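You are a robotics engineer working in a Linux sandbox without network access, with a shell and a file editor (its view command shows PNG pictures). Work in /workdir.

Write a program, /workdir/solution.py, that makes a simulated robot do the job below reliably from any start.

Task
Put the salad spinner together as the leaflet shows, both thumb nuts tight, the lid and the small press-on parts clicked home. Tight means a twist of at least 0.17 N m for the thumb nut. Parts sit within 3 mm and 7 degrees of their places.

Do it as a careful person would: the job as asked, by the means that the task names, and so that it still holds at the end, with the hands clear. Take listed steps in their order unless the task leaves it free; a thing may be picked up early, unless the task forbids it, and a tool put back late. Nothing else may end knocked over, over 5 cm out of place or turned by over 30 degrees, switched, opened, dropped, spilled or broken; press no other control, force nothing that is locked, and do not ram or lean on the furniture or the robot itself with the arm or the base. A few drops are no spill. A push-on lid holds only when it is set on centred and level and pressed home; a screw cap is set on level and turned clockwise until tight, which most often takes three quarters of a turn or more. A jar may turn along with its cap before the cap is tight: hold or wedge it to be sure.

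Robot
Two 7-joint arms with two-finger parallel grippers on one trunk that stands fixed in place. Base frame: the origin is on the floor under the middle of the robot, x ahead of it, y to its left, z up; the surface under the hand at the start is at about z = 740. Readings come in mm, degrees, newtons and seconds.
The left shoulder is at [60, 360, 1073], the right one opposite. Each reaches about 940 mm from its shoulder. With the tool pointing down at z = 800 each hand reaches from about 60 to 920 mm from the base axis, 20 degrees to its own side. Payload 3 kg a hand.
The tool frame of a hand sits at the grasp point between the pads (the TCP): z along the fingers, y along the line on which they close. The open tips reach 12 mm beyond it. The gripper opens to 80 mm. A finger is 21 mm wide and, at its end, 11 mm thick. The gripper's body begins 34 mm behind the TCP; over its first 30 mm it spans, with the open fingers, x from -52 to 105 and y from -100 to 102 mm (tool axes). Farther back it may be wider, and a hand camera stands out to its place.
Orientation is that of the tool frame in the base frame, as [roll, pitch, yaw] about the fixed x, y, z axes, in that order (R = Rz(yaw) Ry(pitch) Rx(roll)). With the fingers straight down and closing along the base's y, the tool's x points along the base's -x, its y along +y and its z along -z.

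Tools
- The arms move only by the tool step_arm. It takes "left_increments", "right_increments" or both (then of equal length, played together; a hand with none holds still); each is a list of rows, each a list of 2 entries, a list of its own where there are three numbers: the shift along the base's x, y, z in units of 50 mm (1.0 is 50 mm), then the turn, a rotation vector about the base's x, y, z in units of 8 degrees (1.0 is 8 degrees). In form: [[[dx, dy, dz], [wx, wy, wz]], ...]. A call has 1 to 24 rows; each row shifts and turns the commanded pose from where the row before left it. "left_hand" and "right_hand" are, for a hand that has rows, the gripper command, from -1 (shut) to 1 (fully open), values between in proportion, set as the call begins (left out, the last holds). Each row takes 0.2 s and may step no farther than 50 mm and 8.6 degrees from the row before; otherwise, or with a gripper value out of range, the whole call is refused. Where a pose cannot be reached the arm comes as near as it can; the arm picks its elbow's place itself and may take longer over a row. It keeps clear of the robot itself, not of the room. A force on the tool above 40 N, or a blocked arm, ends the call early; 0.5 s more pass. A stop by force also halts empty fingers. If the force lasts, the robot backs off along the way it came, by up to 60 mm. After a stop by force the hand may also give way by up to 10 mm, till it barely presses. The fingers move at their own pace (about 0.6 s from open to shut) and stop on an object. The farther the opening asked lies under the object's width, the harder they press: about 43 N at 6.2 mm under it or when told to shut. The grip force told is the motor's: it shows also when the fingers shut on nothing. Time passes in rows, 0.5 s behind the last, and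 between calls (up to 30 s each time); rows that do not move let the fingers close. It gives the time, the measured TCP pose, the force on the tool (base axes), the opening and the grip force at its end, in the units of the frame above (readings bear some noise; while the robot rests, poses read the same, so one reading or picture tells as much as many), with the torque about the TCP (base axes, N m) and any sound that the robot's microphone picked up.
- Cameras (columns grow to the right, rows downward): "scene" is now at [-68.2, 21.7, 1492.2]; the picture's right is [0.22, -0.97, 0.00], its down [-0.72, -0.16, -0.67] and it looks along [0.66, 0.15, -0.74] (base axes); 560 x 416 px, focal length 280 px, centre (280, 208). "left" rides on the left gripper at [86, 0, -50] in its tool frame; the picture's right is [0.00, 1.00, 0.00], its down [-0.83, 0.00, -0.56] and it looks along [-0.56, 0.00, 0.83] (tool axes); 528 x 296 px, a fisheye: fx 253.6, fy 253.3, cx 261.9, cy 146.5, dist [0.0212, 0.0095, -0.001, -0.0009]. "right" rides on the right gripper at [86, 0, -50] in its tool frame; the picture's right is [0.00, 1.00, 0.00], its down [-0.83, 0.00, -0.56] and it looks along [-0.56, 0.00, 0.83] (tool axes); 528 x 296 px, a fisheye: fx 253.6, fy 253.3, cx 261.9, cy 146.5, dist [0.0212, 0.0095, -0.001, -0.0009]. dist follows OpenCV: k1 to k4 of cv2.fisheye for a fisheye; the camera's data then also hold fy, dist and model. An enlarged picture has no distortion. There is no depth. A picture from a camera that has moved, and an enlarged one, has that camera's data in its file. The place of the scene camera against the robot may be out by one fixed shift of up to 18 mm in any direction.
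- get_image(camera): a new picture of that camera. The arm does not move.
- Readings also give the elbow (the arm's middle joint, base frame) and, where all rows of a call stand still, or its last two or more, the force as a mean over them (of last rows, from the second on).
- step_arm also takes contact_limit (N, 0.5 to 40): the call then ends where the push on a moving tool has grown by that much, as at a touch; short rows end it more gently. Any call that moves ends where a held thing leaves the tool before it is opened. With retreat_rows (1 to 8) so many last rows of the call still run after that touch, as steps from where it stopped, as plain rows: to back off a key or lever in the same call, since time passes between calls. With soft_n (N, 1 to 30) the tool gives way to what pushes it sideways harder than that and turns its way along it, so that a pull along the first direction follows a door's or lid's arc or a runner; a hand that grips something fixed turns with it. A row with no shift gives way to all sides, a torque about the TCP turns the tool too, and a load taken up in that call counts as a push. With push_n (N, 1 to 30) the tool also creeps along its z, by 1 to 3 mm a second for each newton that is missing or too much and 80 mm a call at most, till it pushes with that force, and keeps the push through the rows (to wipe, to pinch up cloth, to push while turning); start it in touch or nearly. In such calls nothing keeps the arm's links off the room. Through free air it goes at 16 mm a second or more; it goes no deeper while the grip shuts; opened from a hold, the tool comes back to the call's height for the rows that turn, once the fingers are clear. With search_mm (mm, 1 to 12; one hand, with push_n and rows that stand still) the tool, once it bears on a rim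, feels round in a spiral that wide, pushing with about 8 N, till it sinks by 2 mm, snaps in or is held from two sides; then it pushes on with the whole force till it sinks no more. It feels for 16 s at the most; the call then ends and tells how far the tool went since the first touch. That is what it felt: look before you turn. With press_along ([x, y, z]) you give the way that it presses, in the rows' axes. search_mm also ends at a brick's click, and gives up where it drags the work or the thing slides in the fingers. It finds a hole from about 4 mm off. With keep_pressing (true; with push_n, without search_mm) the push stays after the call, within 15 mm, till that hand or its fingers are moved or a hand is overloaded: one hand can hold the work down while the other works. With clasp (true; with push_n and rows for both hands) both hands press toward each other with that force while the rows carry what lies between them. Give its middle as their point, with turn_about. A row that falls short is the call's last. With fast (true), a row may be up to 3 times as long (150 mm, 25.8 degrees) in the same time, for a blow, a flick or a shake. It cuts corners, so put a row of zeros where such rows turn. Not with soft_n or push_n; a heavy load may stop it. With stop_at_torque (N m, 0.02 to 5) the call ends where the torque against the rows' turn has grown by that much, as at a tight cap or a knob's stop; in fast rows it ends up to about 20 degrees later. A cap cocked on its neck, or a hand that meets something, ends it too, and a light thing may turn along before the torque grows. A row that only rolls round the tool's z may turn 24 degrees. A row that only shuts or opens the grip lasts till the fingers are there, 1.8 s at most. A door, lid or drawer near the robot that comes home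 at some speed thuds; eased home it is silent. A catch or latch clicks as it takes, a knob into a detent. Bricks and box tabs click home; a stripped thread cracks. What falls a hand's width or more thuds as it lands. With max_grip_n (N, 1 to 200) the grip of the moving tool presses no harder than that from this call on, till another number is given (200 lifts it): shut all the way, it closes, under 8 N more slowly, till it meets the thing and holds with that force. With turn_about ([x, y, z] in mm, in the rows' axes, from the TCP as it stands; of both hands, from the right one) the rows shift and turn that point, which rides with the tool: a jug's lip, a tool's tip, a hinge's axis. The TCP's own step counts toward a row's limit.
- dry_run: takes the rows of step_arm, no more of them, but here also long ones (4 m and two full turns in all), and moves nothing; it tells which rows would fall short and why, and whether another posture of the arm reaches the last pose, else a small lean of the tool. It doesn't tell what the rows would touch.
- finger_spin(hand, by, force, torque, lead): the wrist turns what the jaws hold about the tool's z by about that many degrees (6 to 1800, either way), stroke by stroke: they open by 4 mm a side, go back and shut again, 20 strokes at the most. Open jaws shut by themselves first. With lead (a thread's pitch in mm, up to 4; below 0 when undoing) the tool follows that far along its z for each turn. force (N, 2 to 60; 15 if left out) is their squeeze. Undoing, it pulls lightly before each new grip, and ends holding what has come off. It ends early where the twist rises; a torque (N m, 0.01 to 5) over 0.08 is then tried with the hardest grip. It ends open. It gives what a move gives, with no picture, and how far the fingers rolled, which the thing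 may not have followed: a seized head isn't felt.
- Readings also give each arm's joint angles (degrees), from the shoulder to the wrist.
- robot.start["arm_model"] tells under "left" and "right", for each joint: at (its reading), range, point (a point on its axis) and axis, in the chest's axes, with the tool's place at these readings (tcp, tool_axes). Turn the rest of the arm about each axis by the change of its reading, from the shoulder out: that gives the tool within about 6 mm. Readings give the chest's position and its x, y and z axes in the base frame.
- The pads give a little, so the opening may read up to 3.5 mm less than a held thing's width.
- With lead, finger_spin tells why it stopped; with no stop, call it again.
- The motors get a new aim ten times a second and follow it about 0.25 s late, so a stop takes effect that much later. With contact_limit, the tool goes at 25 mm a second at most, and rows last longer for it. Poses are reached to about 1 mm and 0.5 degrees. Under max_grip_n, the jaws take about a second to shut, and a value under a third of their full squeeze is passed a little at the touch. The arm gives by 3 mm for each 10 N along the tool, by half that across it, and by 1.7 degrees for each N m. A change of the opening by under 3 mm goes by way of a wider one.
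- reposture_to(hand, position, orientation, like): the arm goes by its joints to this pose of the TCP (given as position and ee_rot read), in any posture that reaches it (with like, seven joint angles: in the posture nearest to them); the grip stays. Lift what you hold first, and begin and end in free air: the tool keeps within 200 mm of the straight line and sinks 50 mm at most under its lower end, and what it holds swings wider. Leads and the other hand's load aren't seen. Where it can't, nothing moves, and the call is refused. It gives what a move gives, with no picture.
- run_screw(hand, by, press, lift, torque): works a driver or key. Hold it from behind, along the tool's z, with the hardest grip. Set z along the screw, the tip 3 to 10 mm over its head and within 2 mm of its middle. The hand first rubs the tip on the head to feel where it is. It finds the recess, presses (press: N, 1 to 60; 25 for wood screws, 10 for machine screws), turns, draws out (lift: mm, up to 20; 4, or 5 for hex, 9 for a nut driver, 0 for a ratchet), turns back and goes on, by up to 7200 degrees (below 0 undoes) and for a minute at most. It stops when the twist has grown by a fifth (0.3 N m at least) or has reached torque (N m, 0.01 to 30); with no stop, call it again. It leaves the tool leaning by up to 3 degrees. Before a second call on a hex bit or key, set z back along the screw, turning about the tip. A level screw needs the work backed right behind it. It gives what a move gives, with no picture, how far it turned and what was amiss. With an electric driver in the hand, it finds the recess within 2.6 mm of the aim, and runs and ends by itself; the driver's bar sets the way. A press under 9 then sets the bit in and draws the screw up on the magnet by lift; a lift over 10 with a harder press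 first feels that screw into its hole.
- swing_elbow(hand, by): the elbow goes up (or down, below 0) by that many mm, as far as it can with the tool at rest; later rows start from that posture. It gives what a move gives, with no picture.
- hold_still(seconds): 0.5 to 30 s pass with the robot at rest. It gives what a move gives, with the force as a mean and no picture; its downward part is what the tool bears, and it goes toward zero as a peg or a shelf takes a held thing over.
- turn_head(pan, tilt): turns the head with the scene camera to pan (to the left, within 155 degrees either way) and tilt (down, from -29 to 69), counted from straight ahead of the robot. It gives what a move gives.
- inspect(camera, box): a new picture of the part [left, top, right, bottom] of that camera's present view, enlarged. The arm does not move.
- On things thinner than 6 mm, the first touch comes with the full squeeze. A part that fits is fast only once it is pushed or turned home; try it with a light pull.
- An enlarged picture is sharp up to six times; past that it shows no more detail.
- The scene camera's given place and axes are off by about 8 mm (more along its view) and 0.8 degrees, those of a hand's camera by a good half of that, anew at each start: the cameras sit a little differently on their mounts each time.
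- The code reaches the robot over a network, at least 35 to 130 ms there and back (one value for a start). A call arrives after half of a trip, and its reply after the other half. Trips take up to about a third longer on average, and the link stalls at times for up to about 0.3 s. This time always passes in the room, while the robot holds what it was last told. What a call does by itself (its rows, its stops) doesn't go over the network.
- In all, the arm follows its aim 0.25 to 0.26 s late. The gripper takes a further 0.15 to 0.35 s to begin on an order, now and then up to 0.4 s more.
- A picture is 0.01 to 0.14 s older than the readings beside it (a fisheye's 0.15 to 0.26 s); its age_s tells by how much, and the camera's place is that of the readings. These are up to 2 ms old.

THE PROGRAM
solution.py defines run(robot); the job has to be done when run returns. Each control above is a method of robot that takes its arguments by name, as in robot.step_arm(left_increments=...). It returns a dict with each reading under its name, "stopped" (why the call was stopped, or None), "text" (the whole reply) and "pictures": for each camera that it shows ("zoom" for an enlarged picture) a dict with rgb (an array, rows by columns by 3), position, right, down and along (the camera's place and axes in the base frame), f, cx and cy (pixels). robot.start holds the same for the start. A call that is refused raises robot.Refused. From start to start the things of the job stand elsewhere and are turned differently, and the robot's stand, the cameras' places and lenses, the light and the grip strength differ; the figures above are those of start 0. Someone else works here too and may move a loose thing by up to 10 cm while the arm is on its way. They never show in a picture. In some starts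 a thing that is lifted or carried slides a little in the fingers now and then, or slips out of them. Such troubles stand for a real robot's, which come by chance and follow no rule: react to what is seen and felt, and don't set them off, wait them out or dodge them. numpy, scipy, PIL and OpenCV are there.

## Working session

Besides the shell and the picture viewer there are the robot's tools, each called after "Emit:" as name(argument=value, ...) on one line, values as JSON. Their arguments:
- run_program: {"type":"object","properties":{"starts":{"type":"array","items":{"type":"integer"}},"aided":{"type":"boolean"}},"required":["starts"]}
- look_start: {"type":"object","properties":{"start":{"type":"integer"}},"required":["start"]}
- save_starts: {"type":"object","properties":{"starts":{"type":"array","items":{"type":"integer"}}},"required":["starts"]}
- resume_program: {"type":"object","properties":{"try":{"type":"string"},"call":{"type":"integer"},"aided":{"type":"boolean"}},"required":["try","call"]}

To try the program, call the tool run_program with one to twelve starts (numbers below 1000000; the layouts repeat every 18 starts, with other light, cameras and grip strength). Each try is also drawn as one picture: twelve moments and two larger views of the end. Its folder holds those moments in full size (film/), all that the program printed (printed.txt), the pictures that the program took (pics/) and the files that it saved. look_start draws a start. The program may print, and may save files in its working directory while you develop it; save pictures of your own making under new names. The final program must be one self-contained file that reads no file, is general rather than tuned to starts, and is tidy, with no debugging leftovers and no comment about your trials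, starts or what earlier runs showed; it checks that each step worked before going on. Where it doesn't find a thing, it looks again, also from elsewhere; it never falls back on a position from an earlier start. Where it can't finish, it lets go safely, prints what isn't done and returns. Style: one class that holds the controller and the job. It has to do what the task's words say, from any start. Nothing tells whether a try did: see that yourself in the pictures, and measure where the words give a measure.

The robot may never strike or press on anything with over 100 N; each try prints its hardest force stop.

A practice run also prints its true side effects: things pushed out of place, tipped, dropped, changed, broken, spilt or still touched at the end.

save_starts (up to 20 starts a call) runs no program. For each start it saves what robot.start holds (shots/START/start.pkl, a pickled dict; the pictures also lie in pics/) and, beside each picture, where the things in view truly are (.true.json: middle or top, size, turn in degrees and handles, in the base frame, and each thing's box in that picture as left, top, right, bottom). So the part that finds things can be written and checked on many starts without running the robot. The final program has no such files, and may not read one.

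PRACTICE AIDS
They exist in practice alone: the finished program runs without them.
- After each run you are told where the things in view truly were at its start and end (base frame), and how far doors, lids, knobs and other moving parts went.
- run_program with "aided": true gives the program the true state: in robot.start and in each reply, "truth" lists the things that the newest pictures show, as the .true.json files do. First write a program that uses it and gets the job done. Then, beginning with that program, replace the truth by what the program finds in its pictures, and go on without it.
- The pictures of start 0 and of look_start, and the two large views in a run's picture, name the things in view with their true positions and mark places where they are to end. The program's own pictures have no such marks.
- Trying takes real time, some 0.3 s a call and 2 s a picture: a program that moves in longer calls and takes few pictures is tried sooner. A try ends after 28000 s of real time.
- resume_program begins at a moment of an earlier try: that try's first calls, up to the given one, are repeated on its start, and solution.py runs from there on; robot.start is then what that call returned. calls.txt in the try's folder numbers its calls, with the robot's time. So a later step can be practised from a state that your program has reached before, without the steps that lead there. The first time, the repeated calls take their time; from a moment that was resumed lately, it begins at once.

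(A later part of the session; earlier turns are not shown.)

```bash
cd /workdir; cat src/d_job.py | head -560
```

```text
class SpinnerJob:
    """Puts the salad spinner together.

    The left hand assembles; the right one brings far parts within its reach and holds the spinner for the nuts.
    A step that does not work raises RuntimeError; the part is then looked for again and the step repeated.
    """

    def __init__(self, robot):
        self.robot, self.now, self.clicked = robot, robot.start, False
        self.things, self.fitted, self.held, self.to_do = {}, ['bowl'], {}, list(SEATS)
        self.ground = self.leaflet = self.station = None
        self.seatable, self.missed, self.empty = {}, [], []
        self.correction, self.lens, self.mount = {}, {}, {}
        for hand in SHOULDERS:
            self.correction[hand] = np.eye(4)
            self.lens[hand] = view_of(robot.start['pictures'][hand], np.eye(4))
            self.mount[hand] = inv(self.tool(hand)) @ self.lens[hand].given

    # ------------------------------------------------------------ moving

    def call(self, control, **arguments):
        try:
            reply = getattr(self.robot, control)(**arguments)
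        except self.robot.Refused as refusal:
            raise RuntimeError(f'{control} was refused: {refusal}') from refusal
        self.now = {**self.now, **reply}
        self.clicked |= 'snap' in str(reply.get('heard'))
        return reply

    def tool(self, hand):
        return pose(self.now[hand + '_position'], *self.now[hand + '_ee_rot'][::-1])

    def opening(self, hand):
        return self.now[hand + '_gripper_width']

    def play(self, hand, steps, opening=None, **options):
        """Run steps (shift and turn); False if they ended at a touch or a twist that was asked for."""
        if opening is not None:
            options[hand + '_hand'] = float(np.clip(opening / 40 - 1, -1, 1))
        rows = [[list(map(float, s[:3] / 50)), list(map(float, s[3:] / 8))] for s in np.array(steps, float)]
        for first in range(0, len(rows), 24):
            stopped = self.call('step_arm', **{hand + '_increments': rows[first:first + 24]}, **options)['stopped']
            if hand in self.held and self.opening(hand) < self.held[hand].width - 5:
                raise RuntimeError(f'the {self.held.pop(hand).name} slipped out of the fingers')
            if stopped and not options.keys() & {'contact_limit', 'stop_at_torque', 'push_n'}:
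                raise RuntimeError(f'the {hand} arm was stopped: {stopped}')
            if stopped:
                return False
        return True

    def go(self, hand, *goals, stride=40.0, rest=0, **options):
        """Move through some poses, the wrist turning within its range."""
        ends, steps = [], []
        for T in (self.tool(hand), *goals):
            heading = bearing(T[:3, 3] - SHOULDERS[hand]) + WRIST_MIDDLE[hand] + wrist_turn(hand, T)
            ends.append(np.r_[T[:3, 3], heading, tool_angles(T)[1:]])
        for start, end in zip(ends, ends[1:]):
            count = int(max(norm((end - start)[:3]) / stride, np.abs(end - start)[3:].sum() / 8.4)) + 1
            poses = [pose(p[:3], *p[3:]) @ pose(roll=180) for p in np.linspace(start, end, count + 1)]
            steps += [between(a, b) for a, b in zip(poses, poses[1:])]
        return self.play(hand, steps + [np.zeros(6)] * rest, **options)

    def roll(self, by, stride, **options):
        """Turn the upright left tool clockwise."""
        rows = int(abs(by) / stride) + 1
        return self.play('left', [np.r_[0, 0, 0, -UP * by / rows]] * rows, **options)

    def settle(self, hand, goal, tolerance):
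        for _ in range(10):
            error = between(self.tool(hand), goal)
            if norm(error[:2]) < tolerance and abs(error[2]) < 3 * tolerance and norm(error[3:]) < 1.5 * tolerance:
                return
            rows = int(max(norm(error[:3]) / 40, norm(error[3:]) / 8)) + 1
            self.play(hand, [(0.8 if rows == 1 else 1 / rows) * error] * rows)

    def squeeze(self, hand, opening, **options):
        self.play(hand, [np.zeros(6)], opening, **options)

    def over_all(self, hand):
        """The height at which the hand, with what it holds, passes over everything."""
        hang = KINDS[self.held[hand].name].grip[2] + 10 if hand in self.held else 20
        return max([TABLE + 110, *(discs_of(*thing)[:, 3].max() for thing in self.things.items())]) + hang + 25

    def lift_elbow(self, hand):
        """Bring the elbow back up where it has swung aside, which would lead the arm to a joint's limit."""
        for _ in range(3):
            if 20 < abs(self.now[hand + '_joint angles'][2]) < 90:
                with suppress(RuntimeError):
                    self.call('swing_elbow', hand=hand, by=200)

    def travel(self, hand, goal, opening=None, rest=2):
        """Go up, across and down to a pose, the last part feeling for anything in the way."""
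        here, height = self.tool(hand), self.over_all(hand)
        if here[2, 3] < height - 30:
            self.go(hand, raised(here, 30), stride=15)
        above = raised(goal, max(0, height - goal[2, 3]))
        self.go(hand, raised(here, max(0, height - here[2, 3])), above, opening=opening, rest=rest * (goal[2, 3] >= height))
        self.lift_elbow(hand)
        if goal[2, 3] < height:
            if norm(between(self.tool(hand), above)[:3]) > 20:
                raise RuntimeError(f'the {hand} arm fell short')
            discs = self.obstacles()
            near = discs[norm(discs[:, :2] - goal[:2, 3]) < discs[:, 2] + 220]
            free = raised(goal, max(0, height - discs[:, 3].max() + max(near[:, 3], default=TABLE) - 15 - goal[2, 3]))
            self.go(hand, free, stride=30, rest=rest * (free[2, 3] <= goal[2, 3]))
            if free[2, 3] > goal[2, 3] and not self.go(hand, goal, stride=10, rest=rest, contact_limit=4):
                raise RuntimeError(f'something is in the way of the {hand} hand')

    def park(self, hand):
        side = np.sign(SHOULDERS[hand][1])
        goal = tool_pose((600, 620 * side, 1090), 180 - 90 * side)
        if norm(between(self.tool(hand), goal)[:3]) > 30:
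            self.travel(hand, goal, rest=0)
        if norm(between(self.tool(hand), goal)[:3]) > 30 or abs(self.now[hand + '_joint angles'][2]) > 90:
            self.go(hand, raised(self.tool(hand), 1090 - self.tool(hand)[2, 3]))
            self.call('reposture_to', hand=hand, position=goal[:3, 3].tolist(), orientation=[180, 0, float(yaw_of(goal))],
                      like=[-25 * float(side), 10, 0, 105, 0, 65, -45])
            self.lift_elbow(hand)

    def take_turn(self, hand):
        for other in SHOULDERS.keys() - {hand}:
            self.park(other)

    # ------------------------------------------------------------ looking

    def picture(self, hand, point, size):
        """An enlarged picture that spans about that size round a point."""
        local = carry(inv(self.tool(hand) @ self.mount[hand] @ self.correction[hand]), point)
        half = float(np.clip(self.lens[hand].f[0] * np.arctan(size / 2 / norm(local)), 44, 147))
        u, v = np.clip(pixels(self.lens[hand], local), half, np.array(self.lens[hand].rgb.shape[1::-1]) - half)
        reply = self.call('inspect', camera=hand, box=[int(u - half), int(v - half), int(u + half), int(v + half)])
        view = view_of(reply['pictures']['zoom'], self.correction[hand], fingers(self.tool(hand), self.opening(hand)))
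        view.hand = hand
        return view

    def viewpoint(self, hand, point, distance, heading, slant, off=34.0):
        """The tool pose from which the camera sees the point from that side, slanting from the vertical."""
        T = tool_pose((0, 0, 0), heading, slant - off)
        eye = point + polar(distance * np.sin(np.radians(slant)), heading, distance * np.cos(np.radians(slant)))
        return pose(eye - carry(T, self.mount[hand][:3, 3])) @ T

    def from_above(self, hand, places, turn=10, level=TABLE):
        views = []
        self.take_turn(hand)
        for x, y in places:
            point = np.array([x, y, level])
            heading = bearing(point - SHOULDERS[hand]) + turn * np.sign(SHOULDERS[hand][1])
            self.travel(hand, self.viewpoint(hand, point, 330, heading, 10), None if hand in self.held else 80)
            views.append(self.picture(hand, point, 1000))
        return views

    def overview(self, turn=10, shift=0):
        return [view for hand in LOOKOUTS for view in self.from_above(hand, np.add(LOOKOUTS[hand], shift), turn)]

    def calibrate(self, hand, name, views):
        """Find how the hand's camera sits on its mount, from pictures all round a large part."""
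        for turn in (30, 60, 90):
            self.things[name] = large_thing([view for view in views if view.hand == hand], name, self.things['tray']).pose
            point, poses, close = carry(self.things[name], (0, 0, 20)), [], []
            for heading in bearing(point - SHOULDERS[hand]) + WRIST_MIDDLE[hand] + np.arange(-140, 141, 10):
                options = (self.viewpoint(hand, point, 140 + KINDS[name].radius, heading, slant, 31) for slant in (38, 30, 22, 14))
                poses += [T for T in options if reachable(hand, T) and self.room(hand, T, 80) > 10][:1]
            self.take_turn(hand)
            for k in np.linspace(0, len(poses) - 1, 4).round().astype(int) if poses else ():
                if not close:
                    self.travel(hand, raised(poses[k], 60), rest=0)
                self.go(hand, poses[k], stride=48, rest=2)
                close.append(self.picture(hand, point, 2.15 * KINDS[name].radius))
            f = calibrated(close, name, self.things[name]) if close else Record(score=0.0)
            if f.score > 0.5:
                self.correction[hand] = self.correction[hand] @ f.mount
                return
            views[:] = self.overview(turn)
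        raise RuntimeError(f'the {name} was not found')

    def survey(self):
        """Calibrate the cameras and find every thing."""
        views = self.overview()
        self.things['tray'] = large_thing(views, 'tray').pose
        self.leaflet = leaflet_in(views, self.things['tray'])
        self.calibrate('left', 'lid', views)
        self.calibrate('right', 'cover', views)
        for view in views:
            view.pose = view.given @ self.correction[view.hand]
        self.find(list(KINDS), views)
        self.leaflet, self.station = leaflet_in(views, self.things['tray']), self.things['bowl'][:3, 3]
        outlines = [carry(T, KINDS[name].mesh.points)[:, :2] for name, T in self.things.items()]
        self.ground = cv2.convexHull(np.vstack(outlines).astype(np.float32))

    @property
    def frame(self):
        """The part by which the spinner as a whole is seen."""
        return 'lid' if 'lid' in self.fitted else 'bowl'

    def loose(self):
        return [name for name in KINDS if name not in self.fitted + [held.name for held in self.held.values()]]

    def note(self, name, T):
        """Note where a thing is; with a fitted one the whole spinner has moved."""
        if name in self.fitted and name in self.things:
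            moved = T @ inv(self.things[name])
            self.things.update({other: moved @ self.things[other] for other in self.fitted})
        self.things[name] = T

    def identify(self, names, views):
        """Note where the pictures show the named things; gives the names of those that they don't show."""
        missing, small = [], [name for name in names if KINDS[name].radius < 60]
        for name in (name for name in KINDS if name in names and name not in small):
            f = large_thing(views, name, self.things['tray'], SEATS[name].at[2] if name in self.fitted[1:] else 0)
            if f.score > 0.36:
                self.note(name, f.pose)
            else:
                missing.append(name)
        known = {name: T for name, T in self.things.items() if name not in small}
        found = {f.name: f.pose for f in small_things(views, small, known, self.empty)} if small else {}
        self.things.update(found)
        return missing + [name for name in small if name not in found]

    def look_on_top(self, name):
        """Look for a small part on the spinner; False if it is not there."""
        point = carry(self.things['lid'], LID_TOP * UP)
        self.take_turn('left')
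        self.travel('left', self.viewpoint('left', point, 240, bearing(point - SHOULDERS['left']) + 10, 10), 80)
        view = self.picture('left', point, 230)
        self.follow(view)
        view.blinds += self.blinds(name)
        taken = [self.things[other][:3, 3] for other in self.fitted[3:] if other in LOOK_ALIKES]
        f = on_top(view, name, self.things['lid'], 'cover' in self.fitted, taken + self.empty)
        if f.worth > 0.45:
            self.things[name] = f.pose
            if name in NUTS and norm((f.pose - self.homes(name)[0][1])[:2, 3]) < 5:
                self.fitted.append(name)
        return f.worth > 0.45

    def find(self, names, views, others=()):
        """Find things in the pictures, or else on the spinner or from other sides; the others are noted if they show."""
        missing = [name for name in self.identify([*names, *others], views) if name in names]
        if self.frame == 'lid' and 'lid' not in missing:
            missing = [name for name in missing if KINDS[name].radius > 60 or not self.look_on_top(name)]
        for turn, shift in ((25, 0), (50, -70), (90, 70)):
            if missing:
                missing = self.identify(missing, self.overview(turn, shift))
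        if missing:
            raise RuntimeError('not found: ' + ', '.join(missing))

    def blinds(self, but):
        """The fitted and the held parts, as things that can hide another."""
        poses = {name: self.things[name] for name in self.fitted[3:]}
        poses.update({held.name: self.tool(hand) @ held.pose for hand, held in self.held.items()})
        return [(KINDS[name].mesh, T) for name, T in poses.items() if name != but]

    def examine(self, hand, name):
        """Look closely at a loose part; False if it is not as it was thought to be."""
        part, was = KINDS[name], self.things[name]
        view = self.picture(hand, middle_of(name, was), 2 * part.radius + 40)
        at = middle_of(name, was)
        at[2] = floor_at(self.things['tray'], at)
        if carry(was, part.mesh.points)[:, 2].min() > TABLE + 6:
            fits = {(name, 0): locate(view, part.mesh, [was], 6, [2, 2, 3, 4, 4, 6], self.blinds(name))}
        else:
            rivals = [other for other in LOOK_ALIKES if name in LOOK_ALIKES and other not in self.fitted]
            fits = {(other, tilt): refit(view, other, at, 9, tilt) for other in {name, *rivals} for tilt in (0, *KINDS[other].rests)}
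        seen, tilt = max(fits, key=lambda key: fits[key].score + 0.08 * (key[0] == name) + 0.08 * (abs(key[1] - lean_of(was)) < 20))
        if fits[seen, tilt].score < 0.4:
            self.empty.append(middle_of(name, self.things.pop(name)))
            raise RuntimeError(f'the {name} is no longer where it was')
< truncated lines 269-319 >
....3:
            held.pose = inv(T) @ f.pose

    # ------------------------------------------------------------ planning

    def on_spinner(self, P):
        return norm((P - self.things['bowl'])[:2, 3]) < 100 and P[2, 3] > TABLE + 5

    def obstacles(self, but=None):
        return np.vstack([discs_of(name, T) for name, T in self.things.items() if name != but])

    def room(self, hand, T, opening, name=None, P=None, others=None):
        """The room that the arm has at a pose, while it handles a part at pose P."""
        others = self.obstacles(name) if others is None else others
        body, wrist = carry(T, HAND), wrist_points(hand, T)
        tips, own = carry(T, finger_points(opening) if opening else [-36 * UP]), discs_of(name, P) if name else others[:0]
        x, y, z = carry(inv(self.leaflet), np.vstack([wrist, body, tips])).T
        off_leaflet = np.max([np.abs(x) - 96.5 * (1 - z / 265), np.abs(y) - 210, z - 265], 0) - 4
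        off_leaflet[:len(wrist)] -= WRIST_GAP
        every, ungripped = np.vstack([others, own]), own[norm(own[:, :2] - T[:2, 3]) > own[:, 2] + 7]
        return min(off_leaflet.min(), 3 * (min(body[:, 2].min(), wrist[:, 2].min()) - TABLE - 2), clearance(body, every),
                   clearance(wrist, every + [0, 0, WRIST_GAP, 0]), clearance(tips, np.vstack([others, ungripped])))

    def doubt(self, T):
        """A cost for a grasp that is like one that has failed."""
        return 10 * sum(norm((T - failed)[:3, 3]) < 25 and np.sum(T[:3, :3] * failed[:3, :3]) > 2.6 for failed in self.missed)

    def homes(self, name):
        """The poses in which a part may end, each as (cost, pose)."""
        host = self.things[SEATS[name].host]
        at = carry(pose(host[:3, 3], yaw_of(host)), SEATS[name].at)
        driver = {'idler gear': 'small gear', 'large gear': 'idler gear'}.get(name)
        if driver:
            yaws = meshing_yaw(driver, self.things[driver], name, at) + np.arange(0, 360, 360 / TEETH[name])
        else:
            yaws = yaw_of(host) + np.arange(0, 360, {'lid': 360, 'cover': 360, 'small gear': 90, 'crank': 90}.get(name, 10))
        period = {'large gear': 90, 'crank': 360}.get(name)
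        return [(abs(wrap(yaw - yaw_of(self.things['lid']) - 90, period)) / 10 if period else 0, pose(at, yaw)) for yaw in yaws]

    def stroke(self, name):
        """The first and the last turn of the wrist in the longest clockwise stroke that has room on a nut."""
        at, others = carry(self.homes(name)[0][1], KINDS[name].grip), self.obstacles(name)
        turns, middle = np.arange(STROKE / 2, -STROKE / 2 - 1, -5), bearing(at - SHOULDERS['left']) + WRIST_MIDDLE['left']
        runs = ndimage.label([clearance(carry(tool_pose(at, middle + turn), SLIDE), others) > 6 for turn in turns])[0]
        return turns[runs == 1 + np.argmax(np.bincount(runs)[1:])][[0, -1]]

    def seating(self, name, held, near=None, least=-np.inf):
        """The left tool's best pose for putting a held part home."""
        seat, best, first = SEATS[name], Record(cost=np.inf), self.stroke(name)[0] if name in NUTS else None
        for cost, home in self.homes(name):
            T = home @ inv(held)
            if near is not None:
                cost += abs(wrap(yaw_of(T) - yaw_of(near)))
            else:
                cost += abs(wrist_turn('left', T) - first + 5) / 5 if name in NUTS else glare(yaw_of(T))
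            if cost < best.cost and reachable('left', T):
                opening = None if seat.host == 'bowl' else KINDS[name].width + 7
                room = self.room('left', raised(T, seat.short), opening, name, raised(home, seat.short))
                cost += crowding(room, least)
                best = min(best, Record(cost=cost, tool=T, home=home), key=lambda option: option.cost)
        return best

    def can_seat(self, name, held):
        key = tuple(np.round(held[:3, 0 if KINDS[name].period else 2:], 1).flat)
        if key not in self.seatable:
            self.seatable[key] = self.seating(name, held, least=1.5).cost < np.inf
        return self.seatable[key]

    def spots(self, hand, name, P):
        """Free places on the table or the tray within a hand's reach and the left one's, the roomiest first."""
        part, discs = KINDS[name], self.obstacles(name)
        grid = np.vstack([P[:3, 3], level_grid((550, 200), 500, 20, 0).reshape(-1, 3)])
        needed = discs[:, 2] + np.maximum(min(part.radius, 70) + 10, np.where(discs[:, 3] > TABLE + 36, 110, 40))
        slack = np.minimum((cdist(grid[:, :2], discs[:, :2]) - needed).min(1), 10)
        fits = (slack > -60) & (norm((grid - SHOULDERS[hand])[:, :2]) < 780)
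        fits &= np.abs(norm((grid - SHOULDERS['left'])[:, :2]) - 570) < (190 if part.radius < 60 else 290)
        order = np.argsort(0.03 * norm((grid - grid[0])[:, :2]) - slack)
        return [np.r_[grid[k, :2], floor_at(self.things['tray'], grid[k])] for k in order[fits[order]]
                if cv2.pointPolygonTest(self.ground, tuple(grid[k, :2]), True) > 0.6 * part.radius][:60]

    def may_release(self, hand, T, width, name, P, others):
        return clearance(carry(P, KINDS[name].mesh.points), others) > 8 and self.room(hand, T, width + 14, name, P, others) > 4

    def way_in(self, name, P):
        """The best grasp with which the left hand can take a standing part from pose P straight to its home."""
        best, others, in_bowl = Record(cost=np.inf), self.obstacles(name), name == 'basket' and self.on_spinner(P)
        offsets = {'bush': [(0, 6)], 'idler gear': [(0, 1.5), (0, 3.5)]}.get(name, OFFSETS[:4 if name == 'crank' else 3])
        for way in grasps(name, P, PITCHES if KINDS[name].radius > 60 else (0,), offsets) if lean_of(P) < 20 else ():
            if way.cost < best.cost and reachable('left', way.tool):
                room = self.room('left', way.tool, None if in_bowl else way.width + 10, name, P, others)
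                way.cost += crowding(room) + self.doubt(way.tool)
                if way.cost < best.cost and self.can_seat(name, inv(way.tool) @ P):
                    best, way.hand, way.rest = way, 'left', None
        return best

    def way_round(self, name, P, tilt):
        """The best grasp with which a hand can put a part down at a tilt, where it is easier to take."""
        options, others, tried = [], self.obstacles(name), set()
        for way in grasps(name, P):
            axis, pitch = way.tool[:3, :3].T @ P[:3, 2], way.pitch
            if abs(tilt - lean_of(P)) > 20:
                upright = np.degrees(np.arctan2(-axis[0], -axis[2]))
                pitch = min(wrap(upright + tilt), wrap(upright - tilt), key=abs) if abs(axis[1]) < 0.3 else 180
            lean = abs(pitch - np.clip(pitch, PITCHES[0], PITCHES[-1]))
            for hand in SHOULDERS:
                if lean < 21 and reachable(hand, way.tool) and sum(option.cost < way.cost + 1 for option in options) < 12:
                    room = self.room(hand, way.tool, way.width + 10, name, P, others)
                    cost = way.cost + lean / 2 + crowding(room) + self.doubt(way.tool)
                    if cost < np.inf:
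                        options.append(Record(**{**vars(way), 'cost': cost, 'hand': hand, 'last_pitch': pitch}))
        spots = {hand: self.spots(hand, name, P) for hand in SHOULDERS}
        for way in sorted(options, key=lambda option: option.cost)[:12]:
            for spot in spots[way.hand][:12 if tilt else None]:
                for way.release, Q in put_downs(way.hand, name, inv(way.tool) @ P, spot, way.last_pitch):
                    yaw = bearing(Q[:3, 2]) if tilt else yaw_of(Q) * bool(KINDS[name].period)
                    way.rest, key = resting(name, spot, yaw, tilt) if tilt else pose(spot, yaw), (*spot, yaw // 15)
                    if key not in tried and self.may_release(way.hand, way.release, way.width, name, Q, others):
                        tried.add(key)
                        if (self.way_round(name, way.rest, 0) if tilt else self.way_in(name, way.rest)).cost < 6 + 10 * bool(tilt):
                            return way
        return Record(cost=np.inf)

    def way(self, name):
        P, self.seatable = self.things[name], {}
        best = self.way_in(name, P)
        if best.cost > 6:
            way = self.way_round(name, P, 0)
            if way.cost == np.inf and lean_of(P) > 45:
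                way = self.way_round(name, P, min(90, lean_of(P)))
            best = way if way.cost + 4 < best.cost else best
        return best

    def shoves(self, name):
        """The most promising ways to push the spinner away from a part."""
        bowl, part, options = self.things['bowl'][:3, 3], self.things[name][:3, 3], []
        discs = np.vstack([discs_of(*thing) for thing in self.things.items() if thing[0] not in self.fitted])
        outline = np.vstack([circle(r, z, n=90) for r, z in ((68, 5), (80, 45), (102, 75))]) + bowl
        for far, angle in product((25, 40, 65, 95), range(0, 360, 20)):
            shift = polar(far, angle)
            gain, reach = norm(bowl + shift - part) - norm(bowl - part), norm((bowl + shift - SHOULDERS['left'])[:2])
            if all(clearance(outline + share * shift, discs) > 3 for share in (0.5, 1)) and 420 < reach < 720:
                cost = 3 + far / 30 + max(0, norm(bowl + shift - self.station) - 44) / 4
                starts = (tool_pose(bowl + polar(-112, angle, 102), angle + turn) for turn in (0, 180))
                options += [Record(cost=cost, promise=gain / 10 - cost, shove=shift, tool=T) for T in starts
                            if reachable('left', T) and self.room('left', T, 80) > 4][:1]
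        return sorted(options, key=lambda option: -option.promise)[:12]

    def plan(self, name):
        """How to take a part; where the spinner leaves too little room for that, how to push it aside first."""
        best, things = self.way(name), self.things
        best.shove = None
        for way in self.shoves(name) if best.cost > 9 and not self.on_spinner(things[name]) else ():
            self.things = {other: pose(way.shove * (other in self.fitted)) @ P for other, P in things.items()}
            way.cost, self.things = way.cost + self.way(name).cost, things
            if way.cost < best.cost:
                return way
        if best.cost == np.inf:
            raise RuntimeError(f'there is no room to take the {name}')
        return best

    def bracing(self, name):
        """Where the right hand presses on the lid, and from which turn of its wrist the left one twists a nut."""
        at, (first, last) = carry(self.homes(name)[0][1], KINDS[name].grip), self.stroke(name)
        middle, best = bearing(at - SHOULDERS['left']) + WRIST_MIDDLE['left'], Record(apart=0.0)
        for spot in carry(self.things['lid'], circle(80, LID_TOP, n=24)):
            turn = np.clip(wrap(bearing(at - spot) - middle) + SWING / 2, last + SWING, first)
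            lefts = [tool_pose(at, middle + turn - swung) for swung in (0, SWING / 2, SWING)]
            swept = np.vstack([carry(T, HAND[::4]) for T in lefts])
            for aside, pitch in product((0, -25, 25), (50, 60)):
                T = tool_pose((0, 0, 0), bearing(SHOULDERS['right'] - spot) + aside, pitch)
                T = pose(spot - carry(T, (11, 0, 12.3))) @ T
                apart = min(cdist(swept, carry(T, HAND[::4])).min() - 0.2 * abs(aside),
                            cdist(wrist_points('left', lefts[0])[:, :2], wrist_points('right', T)[:, :2]).min() - WRIST_GAP)
                if apart > best.apart and reachable('right', T) \
                        and all(self.room('right', drawn_back(T, by, 4), 1) > 8 for by in (0, 30, 60, 120)):
                    best = Record(apart=apart, tool=T, turn=turn)
        if best.apart < 20:
            raise RuntimeError(f'there is no room to hold the spinner for the {name}')
        return best

    # ------------------------------------------------------------ handling

    def sink(self, hand, goal, limit, stride=2.5):
        """Go down to a pose till the push grows by the limit; gives the height that is left."""
        self.go(hand, goal, stride=stride, contact_limit=limit)
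        return self.tool(hand)[2, 3] - goal[2, 3]

    def grasp(self, name, way):
        hand, options = way.hand, grasps(name, self.things[name], [way.pitch], [way.offset])
        G = min((option.tool for option in options), key=lambda T: norm(between(T, way.tool)[3:]))
        self.settle(hand, raised(G, self.tool(hand)[2, 3] - G[2, 3]), 1.5)
        if self.sink(hand, raised(G, 5), 4, 5) > 4:
            raise RuntimeError(f'the fingers met something on their way to the {name}')
        self.settle(hand, raised(G, 5), 0.8)
        self.sink(hand, G, 4)
        self.close_on(hand, name, way.width)
        origin = self.things.pop(name)
        taken = inv(self.tool(hand)) @ origin
        self.held[hand] = Record(name=name, width=self.opening(hand), origin=origin, taken=taken, pose=taken)

    def close_on(self, hand, name, width):
        self.squeeze(hand, 0)
        if not width - 6 < self.opening(hand) < width + 3:
            self.squeeze(hand, width + 14)
            raise RuntimeError(f'the {name} was not gripped')

    def let_go(self, hand, wider=8):
        held = self.held.pop(hand)
        self.things[held.name] = self.tool(hand) @ held.pose
        self.squeeze(hand, held.width + wider)

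    def put_down(self, hand, T, rest):
        name = self.held[hand].name
        self.travel(hand, raised(T, 25), rest=0)
        if self.sink(hand, raised(T, 6), 4, 5) > 4 or self.sink(hand, raised(T, -4), 3) > 9:
            raise RuntimeError(f'the place for the {name} is not free')
        self.let_go(hand, 14)
        self.things[name] = rest

    def set_aside(self, hand):
        """Put a held part back where it was taken, or else on another free spot."""
        held, others, tried = self.held[hand], self.obstacles(), []
        self.take_turn(hand)
        for spot in self.spots(hand, held.name, held.origin):
            for T, P in put_downs(hand, held.name, held.pose, spot, tool_angles(self.tool(hand))[1]):
                if hand in self.held and all(norm(spot - other) > 60 for other in tried) \
                        and self.may_release(hand, T, held.width, held.name, P, others):
                    tried.append(spot)
                    with suppress(RuntimeError):
                        self.put_down(hand, T, P)
        if hand in self.held:
            self.travel(hand, raised(held.origin @ inv(held.pose), 110))
            self.sink(hand, held.origin @ inv(held.pose), 4, 5)
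            self.let_go(hand)

    def shove(self, way):
        """Push the spinner aside with the open fingers."""
        ahead = way.shove / norm(way.shove)
        self.take_turn('left')
        self.travel('left', way.tool, 80)
        self.go('left', pose(way.shove + 10 * ahead) @ way.tool, stride=4, contact_limit=12)
        self.go('left', pose(-15 * ahead) @ self.tool('left'))
```

```bash
cd /workdir; sed -n 266,322p src/d_job.py; echo ......; sed -n 560,792p src/d_job.py
```

```text
        if fits[seen, tilt].score < 0.4:
            self.empty.append(middle_of(name, self.things.pop(name)))
            raise RuntimeError(f'the {name} is no longer where it was')
        self.things[name], self.things[seen] = self.things[seen], fits[seen, tilt].pose
        turned = wrap(yaw_of(self.things[name]) - yaw_of(was), 360 / TEETH.get(name, 1)) * bool(part.period)
        return seen == name and norm(self.things[name][:3, 2] - was[:3, 2]) < 0.3 and abs(turned) < 8

    def follow(self, view):
        """Measure anew the spinner as a whole, which may have slid or turned about the tool."""
        frame, pivot = self.frame, pose(self.now['left_position'])
        mesh, was, blinds, spread = KINDS[frame].mesh, self.things[frame], self.blinds(frame), [3, 3, 0, 0, 0, 3]
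        best = locate(view, mesh, [was], 8, spread, blinds, keep=2)
        for wide in (False, True) if frame == 'lid' else ():
            if wide and best.score < 0.55:
                guesses = [pivot @ pose(yaw=turn) @ inv(pivot) @ was for turn in range(-90, 21, 6)]
                f = locate(view, mesh, guesses, 14, spread, blinds, keep=3)
                best = f if f.score > best.score + 0.08 else best
            if best.score < 0.7:
                f = locate(view, mesh, [best.pose @ pose(yaw=turn) for turn in range(-12, 13, 3)], 2, spread, blinds)
                best = max(best, f, key=lambda f: f.score)
        if best.score < (0.36 if frame == 'lid' else 0.25):
            raise RuntimeError('the spinner is no longer where it was')
        self.note(frame, best.pose)

    def measure_seat(self, view, host):
        """Measure the key, the square or the pin that a part is to go on."""
        mesh, turns = DETAILS.get(host, (KINDS[host].mesh, range(-32, 33, 4)))
        play, guesses = 3 if host == 'bowl' else 0.5, [self.things[host] @ pose(yaw=turn) for turn in turns]
        f = locate(view, mesh, guesses, play + 0.5, [play, play, 0, 0, 0, 4], self.blinds(host), keep=4)
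        if host == 'bowl':
            if f.score < 0.3:
                raise RuntimeError('the bowl is no longer where it was')
            self.note(host, f.pose)
        elif f.score > 0.3:
            self.things[host] = f.pose

    def sight_key(self):
        """Look at the bowl's key from close by, for the lid will hide it."""
        point = carry(self.things['bowl'], (0, -15, 100))
        headings = sorted(yaw_of(self.things['bowl']) - 90 + np.arange(0, 360, 30), key=glare)
        poses = [self.viewpoint('left', point, 215, heading, 18) for heading in headings]
        self.take_turn('left')
        self.travel('left', next(T for T in poses if reachable('left', T) and self.room('left', T, 80) > 5), 80)
        self.measure_seat(self.picture('left', point, 400), 'bowl')

    def measure_hold(self, hand, view):
        """Measure how the part sits between the fingers, in which it may have slid down."""
        held = self.held[hand]
        part, T = KINDS[held.name], self.tool(hand)
        turns = [1, 1, 3 if part.period else 0]
        f = locate(view, part.mesh, [T @ held.taken], 3, [1, 1, 0.4, *turns], axes=T[:3, :2].T)
        slid = locate(view, part.mesh, [raised(T @ held.taken, -6)], 3.5, [0.4, 0.4, 2, *turns], axes=(T[:3, 1], UP))
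        f = slid if slid.score > 1.2 * f.score else f
        if f.score > 0.3:
            held.pose = inv(T) @ f.pose

    # ------------------------------------------------------------ planning
......
        self.go('left', pose(-15 * ahead) @ self.tool('left'))
        self.note('bowl', pose(way.shove) @ self.things['bowl'])
        self.find([self.frame], self.from_above('left', [self.things['bowl'][:2, 3]], level=TABLE + 60))

    def fetch(self, name):
        """Get a part into the left hand, by way of another place where that is needed."""
        for _ in range(8):
            way = self.plan(name)
            if way.shove is not None:
                self.shove(way)
                continue
            self.take_turn(way.hand)
            top = carry(self.things[name], KINDS[name].mesh.points)[:, 2].max()
            self.missed.append(way.tool)
            self.travel(way.hand, raised(way.tool, max(40, top + 36 - way.tool[2, 3])), way.width + 10)
            if self.examine(way.hand, name):
                self.grasp(name, way)
            self.missed.pop()
            if way.hand in self.held:
                self.empty.clear()
                if way.rest is None:
                    return
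                self.put_down(way.hand, way.release, way.rest)
        raise RuntimeError(f'the {name} could not be brought within reach')

    def aim(self, name):
        """Hold a part just over its home, look at both and line them up; gives the way to put it home."""
        seat, held = SEATS[name], self.held['left']
        way = self.seating(name, held.pose)
        if way.cost == np.inf:
            raise RuntimeError(f'there is no room to fit the {name}')
        self.travel('left', raised(way.tool, {'basket': 110, 'small gear': 36, 'crank': 54}.get(name, seat.entry + 12)))
        view = self.picture('left', middle_of(name, self.tool('left') @ held.pose), 400)
        self.measure_hold('left', view)
        if name not in ('basket', 'lid'):
            self.follow(view)
        if seat.host not in ('bowl', 'lid', 'cover'):
            self.measure_seat(view, seat.host)
        way = self.seating(name, held.pose, way.tool)
        if self.sink('left', raised(way.tool, seat.entry + 3), 4, 5) > 6:
            raise RuntimeError(f'the {name} met something on its way')
        self.settle('left', raised(way.tool, seat.entry + 2), 0.35 if name == 'bush' else 0.6)
        return way

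    def work_in(self, name, T):
        """Lower the held part till the tool has pose T, lifting or rocking it where it catches; False if it stays caught."""
        seat = SEATS[name]
        for attempt, limit in enumerate((5, 10, 10, 10)):
            left = self.sink('left', raised(T, -3), limit, 4) - 3
            if self.clicked or left < 3:
                return True
            if attempt == 1 and name in (*TEETH, 'crank') and left < seat.entry - seat.short - 2:
                rocking = np.outer([2] * 4 + [-2] * 8 + [2] * 4, np.r_[0, 0, 0, UP])
                self.play('left', rocking, push_n=5, press_along=[0, 0, -1])
            elif attempt < 3:
                self.go('left', raised(T, left + 3))
                self.settle('left', raised(T, left + 2), 0.5)
        return left < min(9, seat.entry - seat.short - 3)

    def put_in(self, name):
        """Take a part and lower it onto its seat; gives its place on its host."""
        seat = SEATS[name]
        if name == 'lid':
            self.sight_key()
        self.fetch(name)
        for _ in range(3):
            way, self.clicked = self.aim(name), False
            if seat.short > seat.entry or self.work_in(name, raised(way.tool, seat.short)):
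                return inv(self.things[seat.host]) @ way.home
        raise RuntimeError(f'the {name} does not go home')

    def check(self, name, place):
        """Rise, look at a part that was let go, and note it as fitted if it sits at that place on its host."""
        part, here, host = KINDS[name], self.tool('left'), SEATS[name].host
        home = self.things[host] @ place
        self.go('left', raised(here, 25), raised(here, max(45, home[2, 3] + part.height + 30 - here[2, 3])), stride=15, rest=2)
        view = self.picture('left', middle_of(name, home), 400)
        if self.frame == 'lid':
            with suppress(RuntimeError):
                self.follow(view)
            home = self.things[host] @ place
        guesses = [home @ pose(yaw=turn) for turn in ((-8, -4, 0, 4, 8) if part.period else (0,))]
        f = locate(view, part.mesh, guesses, 12, [1, 1, 4, 3, 3, 4], self.blinds(name), (UP, here[:3, 1]))
        if f.score > 0.3 and norm((f.pose - home)[:3, 3]) < 4.5 and lean_of(f.pose) < 6 and (self.clicked or name != 'lid'):
            self.things[name] = pose(home[:3, 3], yaw_of(f.pose)) if self.frame == 'lid' \
                else pose((*f.pose[:2, 3], home[2, 3]), yaw_of(f.pose))
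        elif self.clicked:
            self.things[name] = home
        else:
            self.things[name] = f.pose if f.score > 0.3 else self.things[name]
            raise RuntimeError(f'the {name} does not sit at home')
        self.fitted.append(name)

    def press(self, name, home):
        """Press on the middle of a part till it clicks."""
        at = (-8, 0, LID_TOP) if name == 'lid' else (0, 0, KINDS[name].height)
        heading = yaw_of(home) + 180 if name == 'lid' else yaw_of(self.tool('left'))
        T = tool_pose(carry(home, at) + 12.3 * UP, heading)
        self.go('left', raised(self.tool('left'), 30), stride=15)
        self.squeeze('left', 24 if name == 'lid' else 0)
        self.go('left', raised(T, 12), stride=15)
        for limit in (6, 12, 20):
            if not self.clicked:
                self.sink('left', raised(T, -8), limit)

    def hover(self, name, turn):
        """Hold the open left fingers over a nut on its stud, with the wrist at that turn."""
        at = carry(self.homes(name)[0][1], 37 * UP)
        self.squeeze('left', KINDS[name].width + 11)
        if norm(self.tool('left')[:3, 3] - at) > 40:
            self.take_turn('left')
            self.travel('left', tool_pose(at, bearing(at - SHOULDERS['left']) + WRIST_MIDDLE['left'] + turn), rest=0)
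        self.go('left', raised(self.tool('left'), at[2] - self.tool('left')[2, 3]))
        self.roll(wrist_turn('left', self.tool('left')) - turn, 22)

    def regrip(self, name):
        """Look at a nut on its stud and take it by its middle; gives its height over its seat."""
        part = KINDS[name]
        self.play('left', np.zeros((2, 6)))
        view = self.picture('left', self.things[name][:3, 3], 400)
        self.follow(view)
        seat = self.homes(name)[0][1]
        f = locate(view, part.mesh, [raised(seat, by) for by in (0, 2, 4, 6)], 1.5, [0.7, 0.7, 2, 0, 0, 0])
        if f.score < 0.3:
            self.fitted.remove(name)
            del self.things[name]
            raise RuntimeError(f'the {name} is not on its stud')
        self.things[name] = f.pose
        G = tool_pose(carry(f.pose, part.grip + UP), yaw_of(self.tool('left')))
        self.go('left', raised(G, 14), G, stride=8)
        self.settle('left', G, 0.8)
        self.close_on('left', name, part.width)
        return f.pose[2, 3] - seat[2, 3]

    def twist(self):
        """Turn the left tool in small steps till the nut resists well; gives the greatest twist that it bore."""
        twists = [0.0]
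        while len(twists) <= SWING / 3 and np.mean(twists[-2:]) < VERY_TIGHT:
            self.play('left', np.outer([1, 0, 0, 0], np.r_[0, 0, 0, -3 * UP]))
            twists.append(self.now['left_moment'][2])
        return np.convolve(twists, [0.5, 0.5]).max()

    def tighten(self, name):
        """Twist a snug nut while the right hand holds the spinner down; gives the greatest twist."""
        way, most = self.bracing(name), 0.0
        self.hover(name, way.turn)
        self.travel('right', drawn_back(way.tool, 120, 15), 0)
        try:
            if not self.go('right', raised(way.tool, 15), stride=10, contact_limit=4) \
                    or not 1 < self.sink('right', raised(way.tool, -8), 3) < 15:
                raise RuntimeError('the right hand did not find the lid')
            self.play('right', np.zeros((3, 6)), push_n=6, press_along=[0, 0, -1], keep_pressing=True)
            for _ in range(3):
                self.regrip(name)
                most = max(most, self.twist())
                self.hover(name, way.turn)
                if not 0.08 < most < TIGHT + 0.02:
                    break
        finally:
            self.go('right', raised(self.tool('right'), 15), drawn_back(self.tool('right'), 120, 15), stride=15)
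            self.park('right')
        return most

    def screw_on(self, name):
        """Start a nut on its stud, run it down stroke by stroke, and tighten it."""
        if name not in self.fitted:
            self.put_in(name)
            self.things[name] = self.tool('left') @ self.held.pop('left').pose
            self.fitted.append(name)
            self.roll(wrist_turn('left', self.tool('left')) - self.stroke(name)[1], 11.7, push_n=4, stop_at_torque=0.1)
        for _ in range(25):
            first, last = self.stroke(name)
            self.hover(name, first)
            height = self.regrip(name)
            if not self.roll(first - last, 11.7, push_n=4, stop_at_torque=0.1) and height < 2.5 and self.tighten(name) > TIGHT:
                return
        raise RuntimeError(f'the {name} does not get tight')

    def insert(self, name):
        """Put a part on its seat and, if it is one that clicks, press it home."""
        place = self.put_in(name)
        self.let_go('left')
        if SEATS[name].clicks and not self.clicked:
            self.press(name, self.things[SEATS[name].host] @ place)
        self.check(name, place)

    # ------------------------------------------------------------ the job

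    def free_hands(self):
        for hand in SHOULDERS:
            if hand in self.held:
                self.set_aside(hand)
            elif self.opening(hand) < 30:
                self.squeeze(hand, self.opening(hand) + 10)

    def recover(self, name, thorough):
        """After a failed step, put down what is held and find the spinner and the loose parts anew."""
        if name in self.loose() and name in self.things and self.on_spinner(self.things[name]):
            if not thorough:
                return
            self.fetch(name)
        self.free_hands()
        needed = [self.frame] + [name] * (name not in self.fitted)
        self.find(needed, self.overview(), [other for other in self.loose() if other != name])

    def assemble(self):
        self.survey()
        for name in list(self.to_do):
            for attempt in range(7):
                try:
                    if attempt:
                        self.recover(name, thorough=attempt % 2 == 0 or name == 'lid')
                    (self.screw_on if name in NUTS else self.insert)(name)
                    self.to_do.remove(name)
                    break
                except RuntimeError as trouble:
                    print(f'{name}: {trouble}')
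            else:
                return

    def run(self):
        try:
            self.assemble()
        except RuntimeError as trouble:
            print(trouble)
        for last_step in (self.free_hands, lambda: self.park('left'), lambda: self.park('right')):
            with suppress(RuntimeError):
                last_step()
        print('Not done: ' + ', '.join(self.to_do) if self.to_do else 'The salad spinner is put together.')


def run(robot):
    SpinnerJob(robot).run()
```

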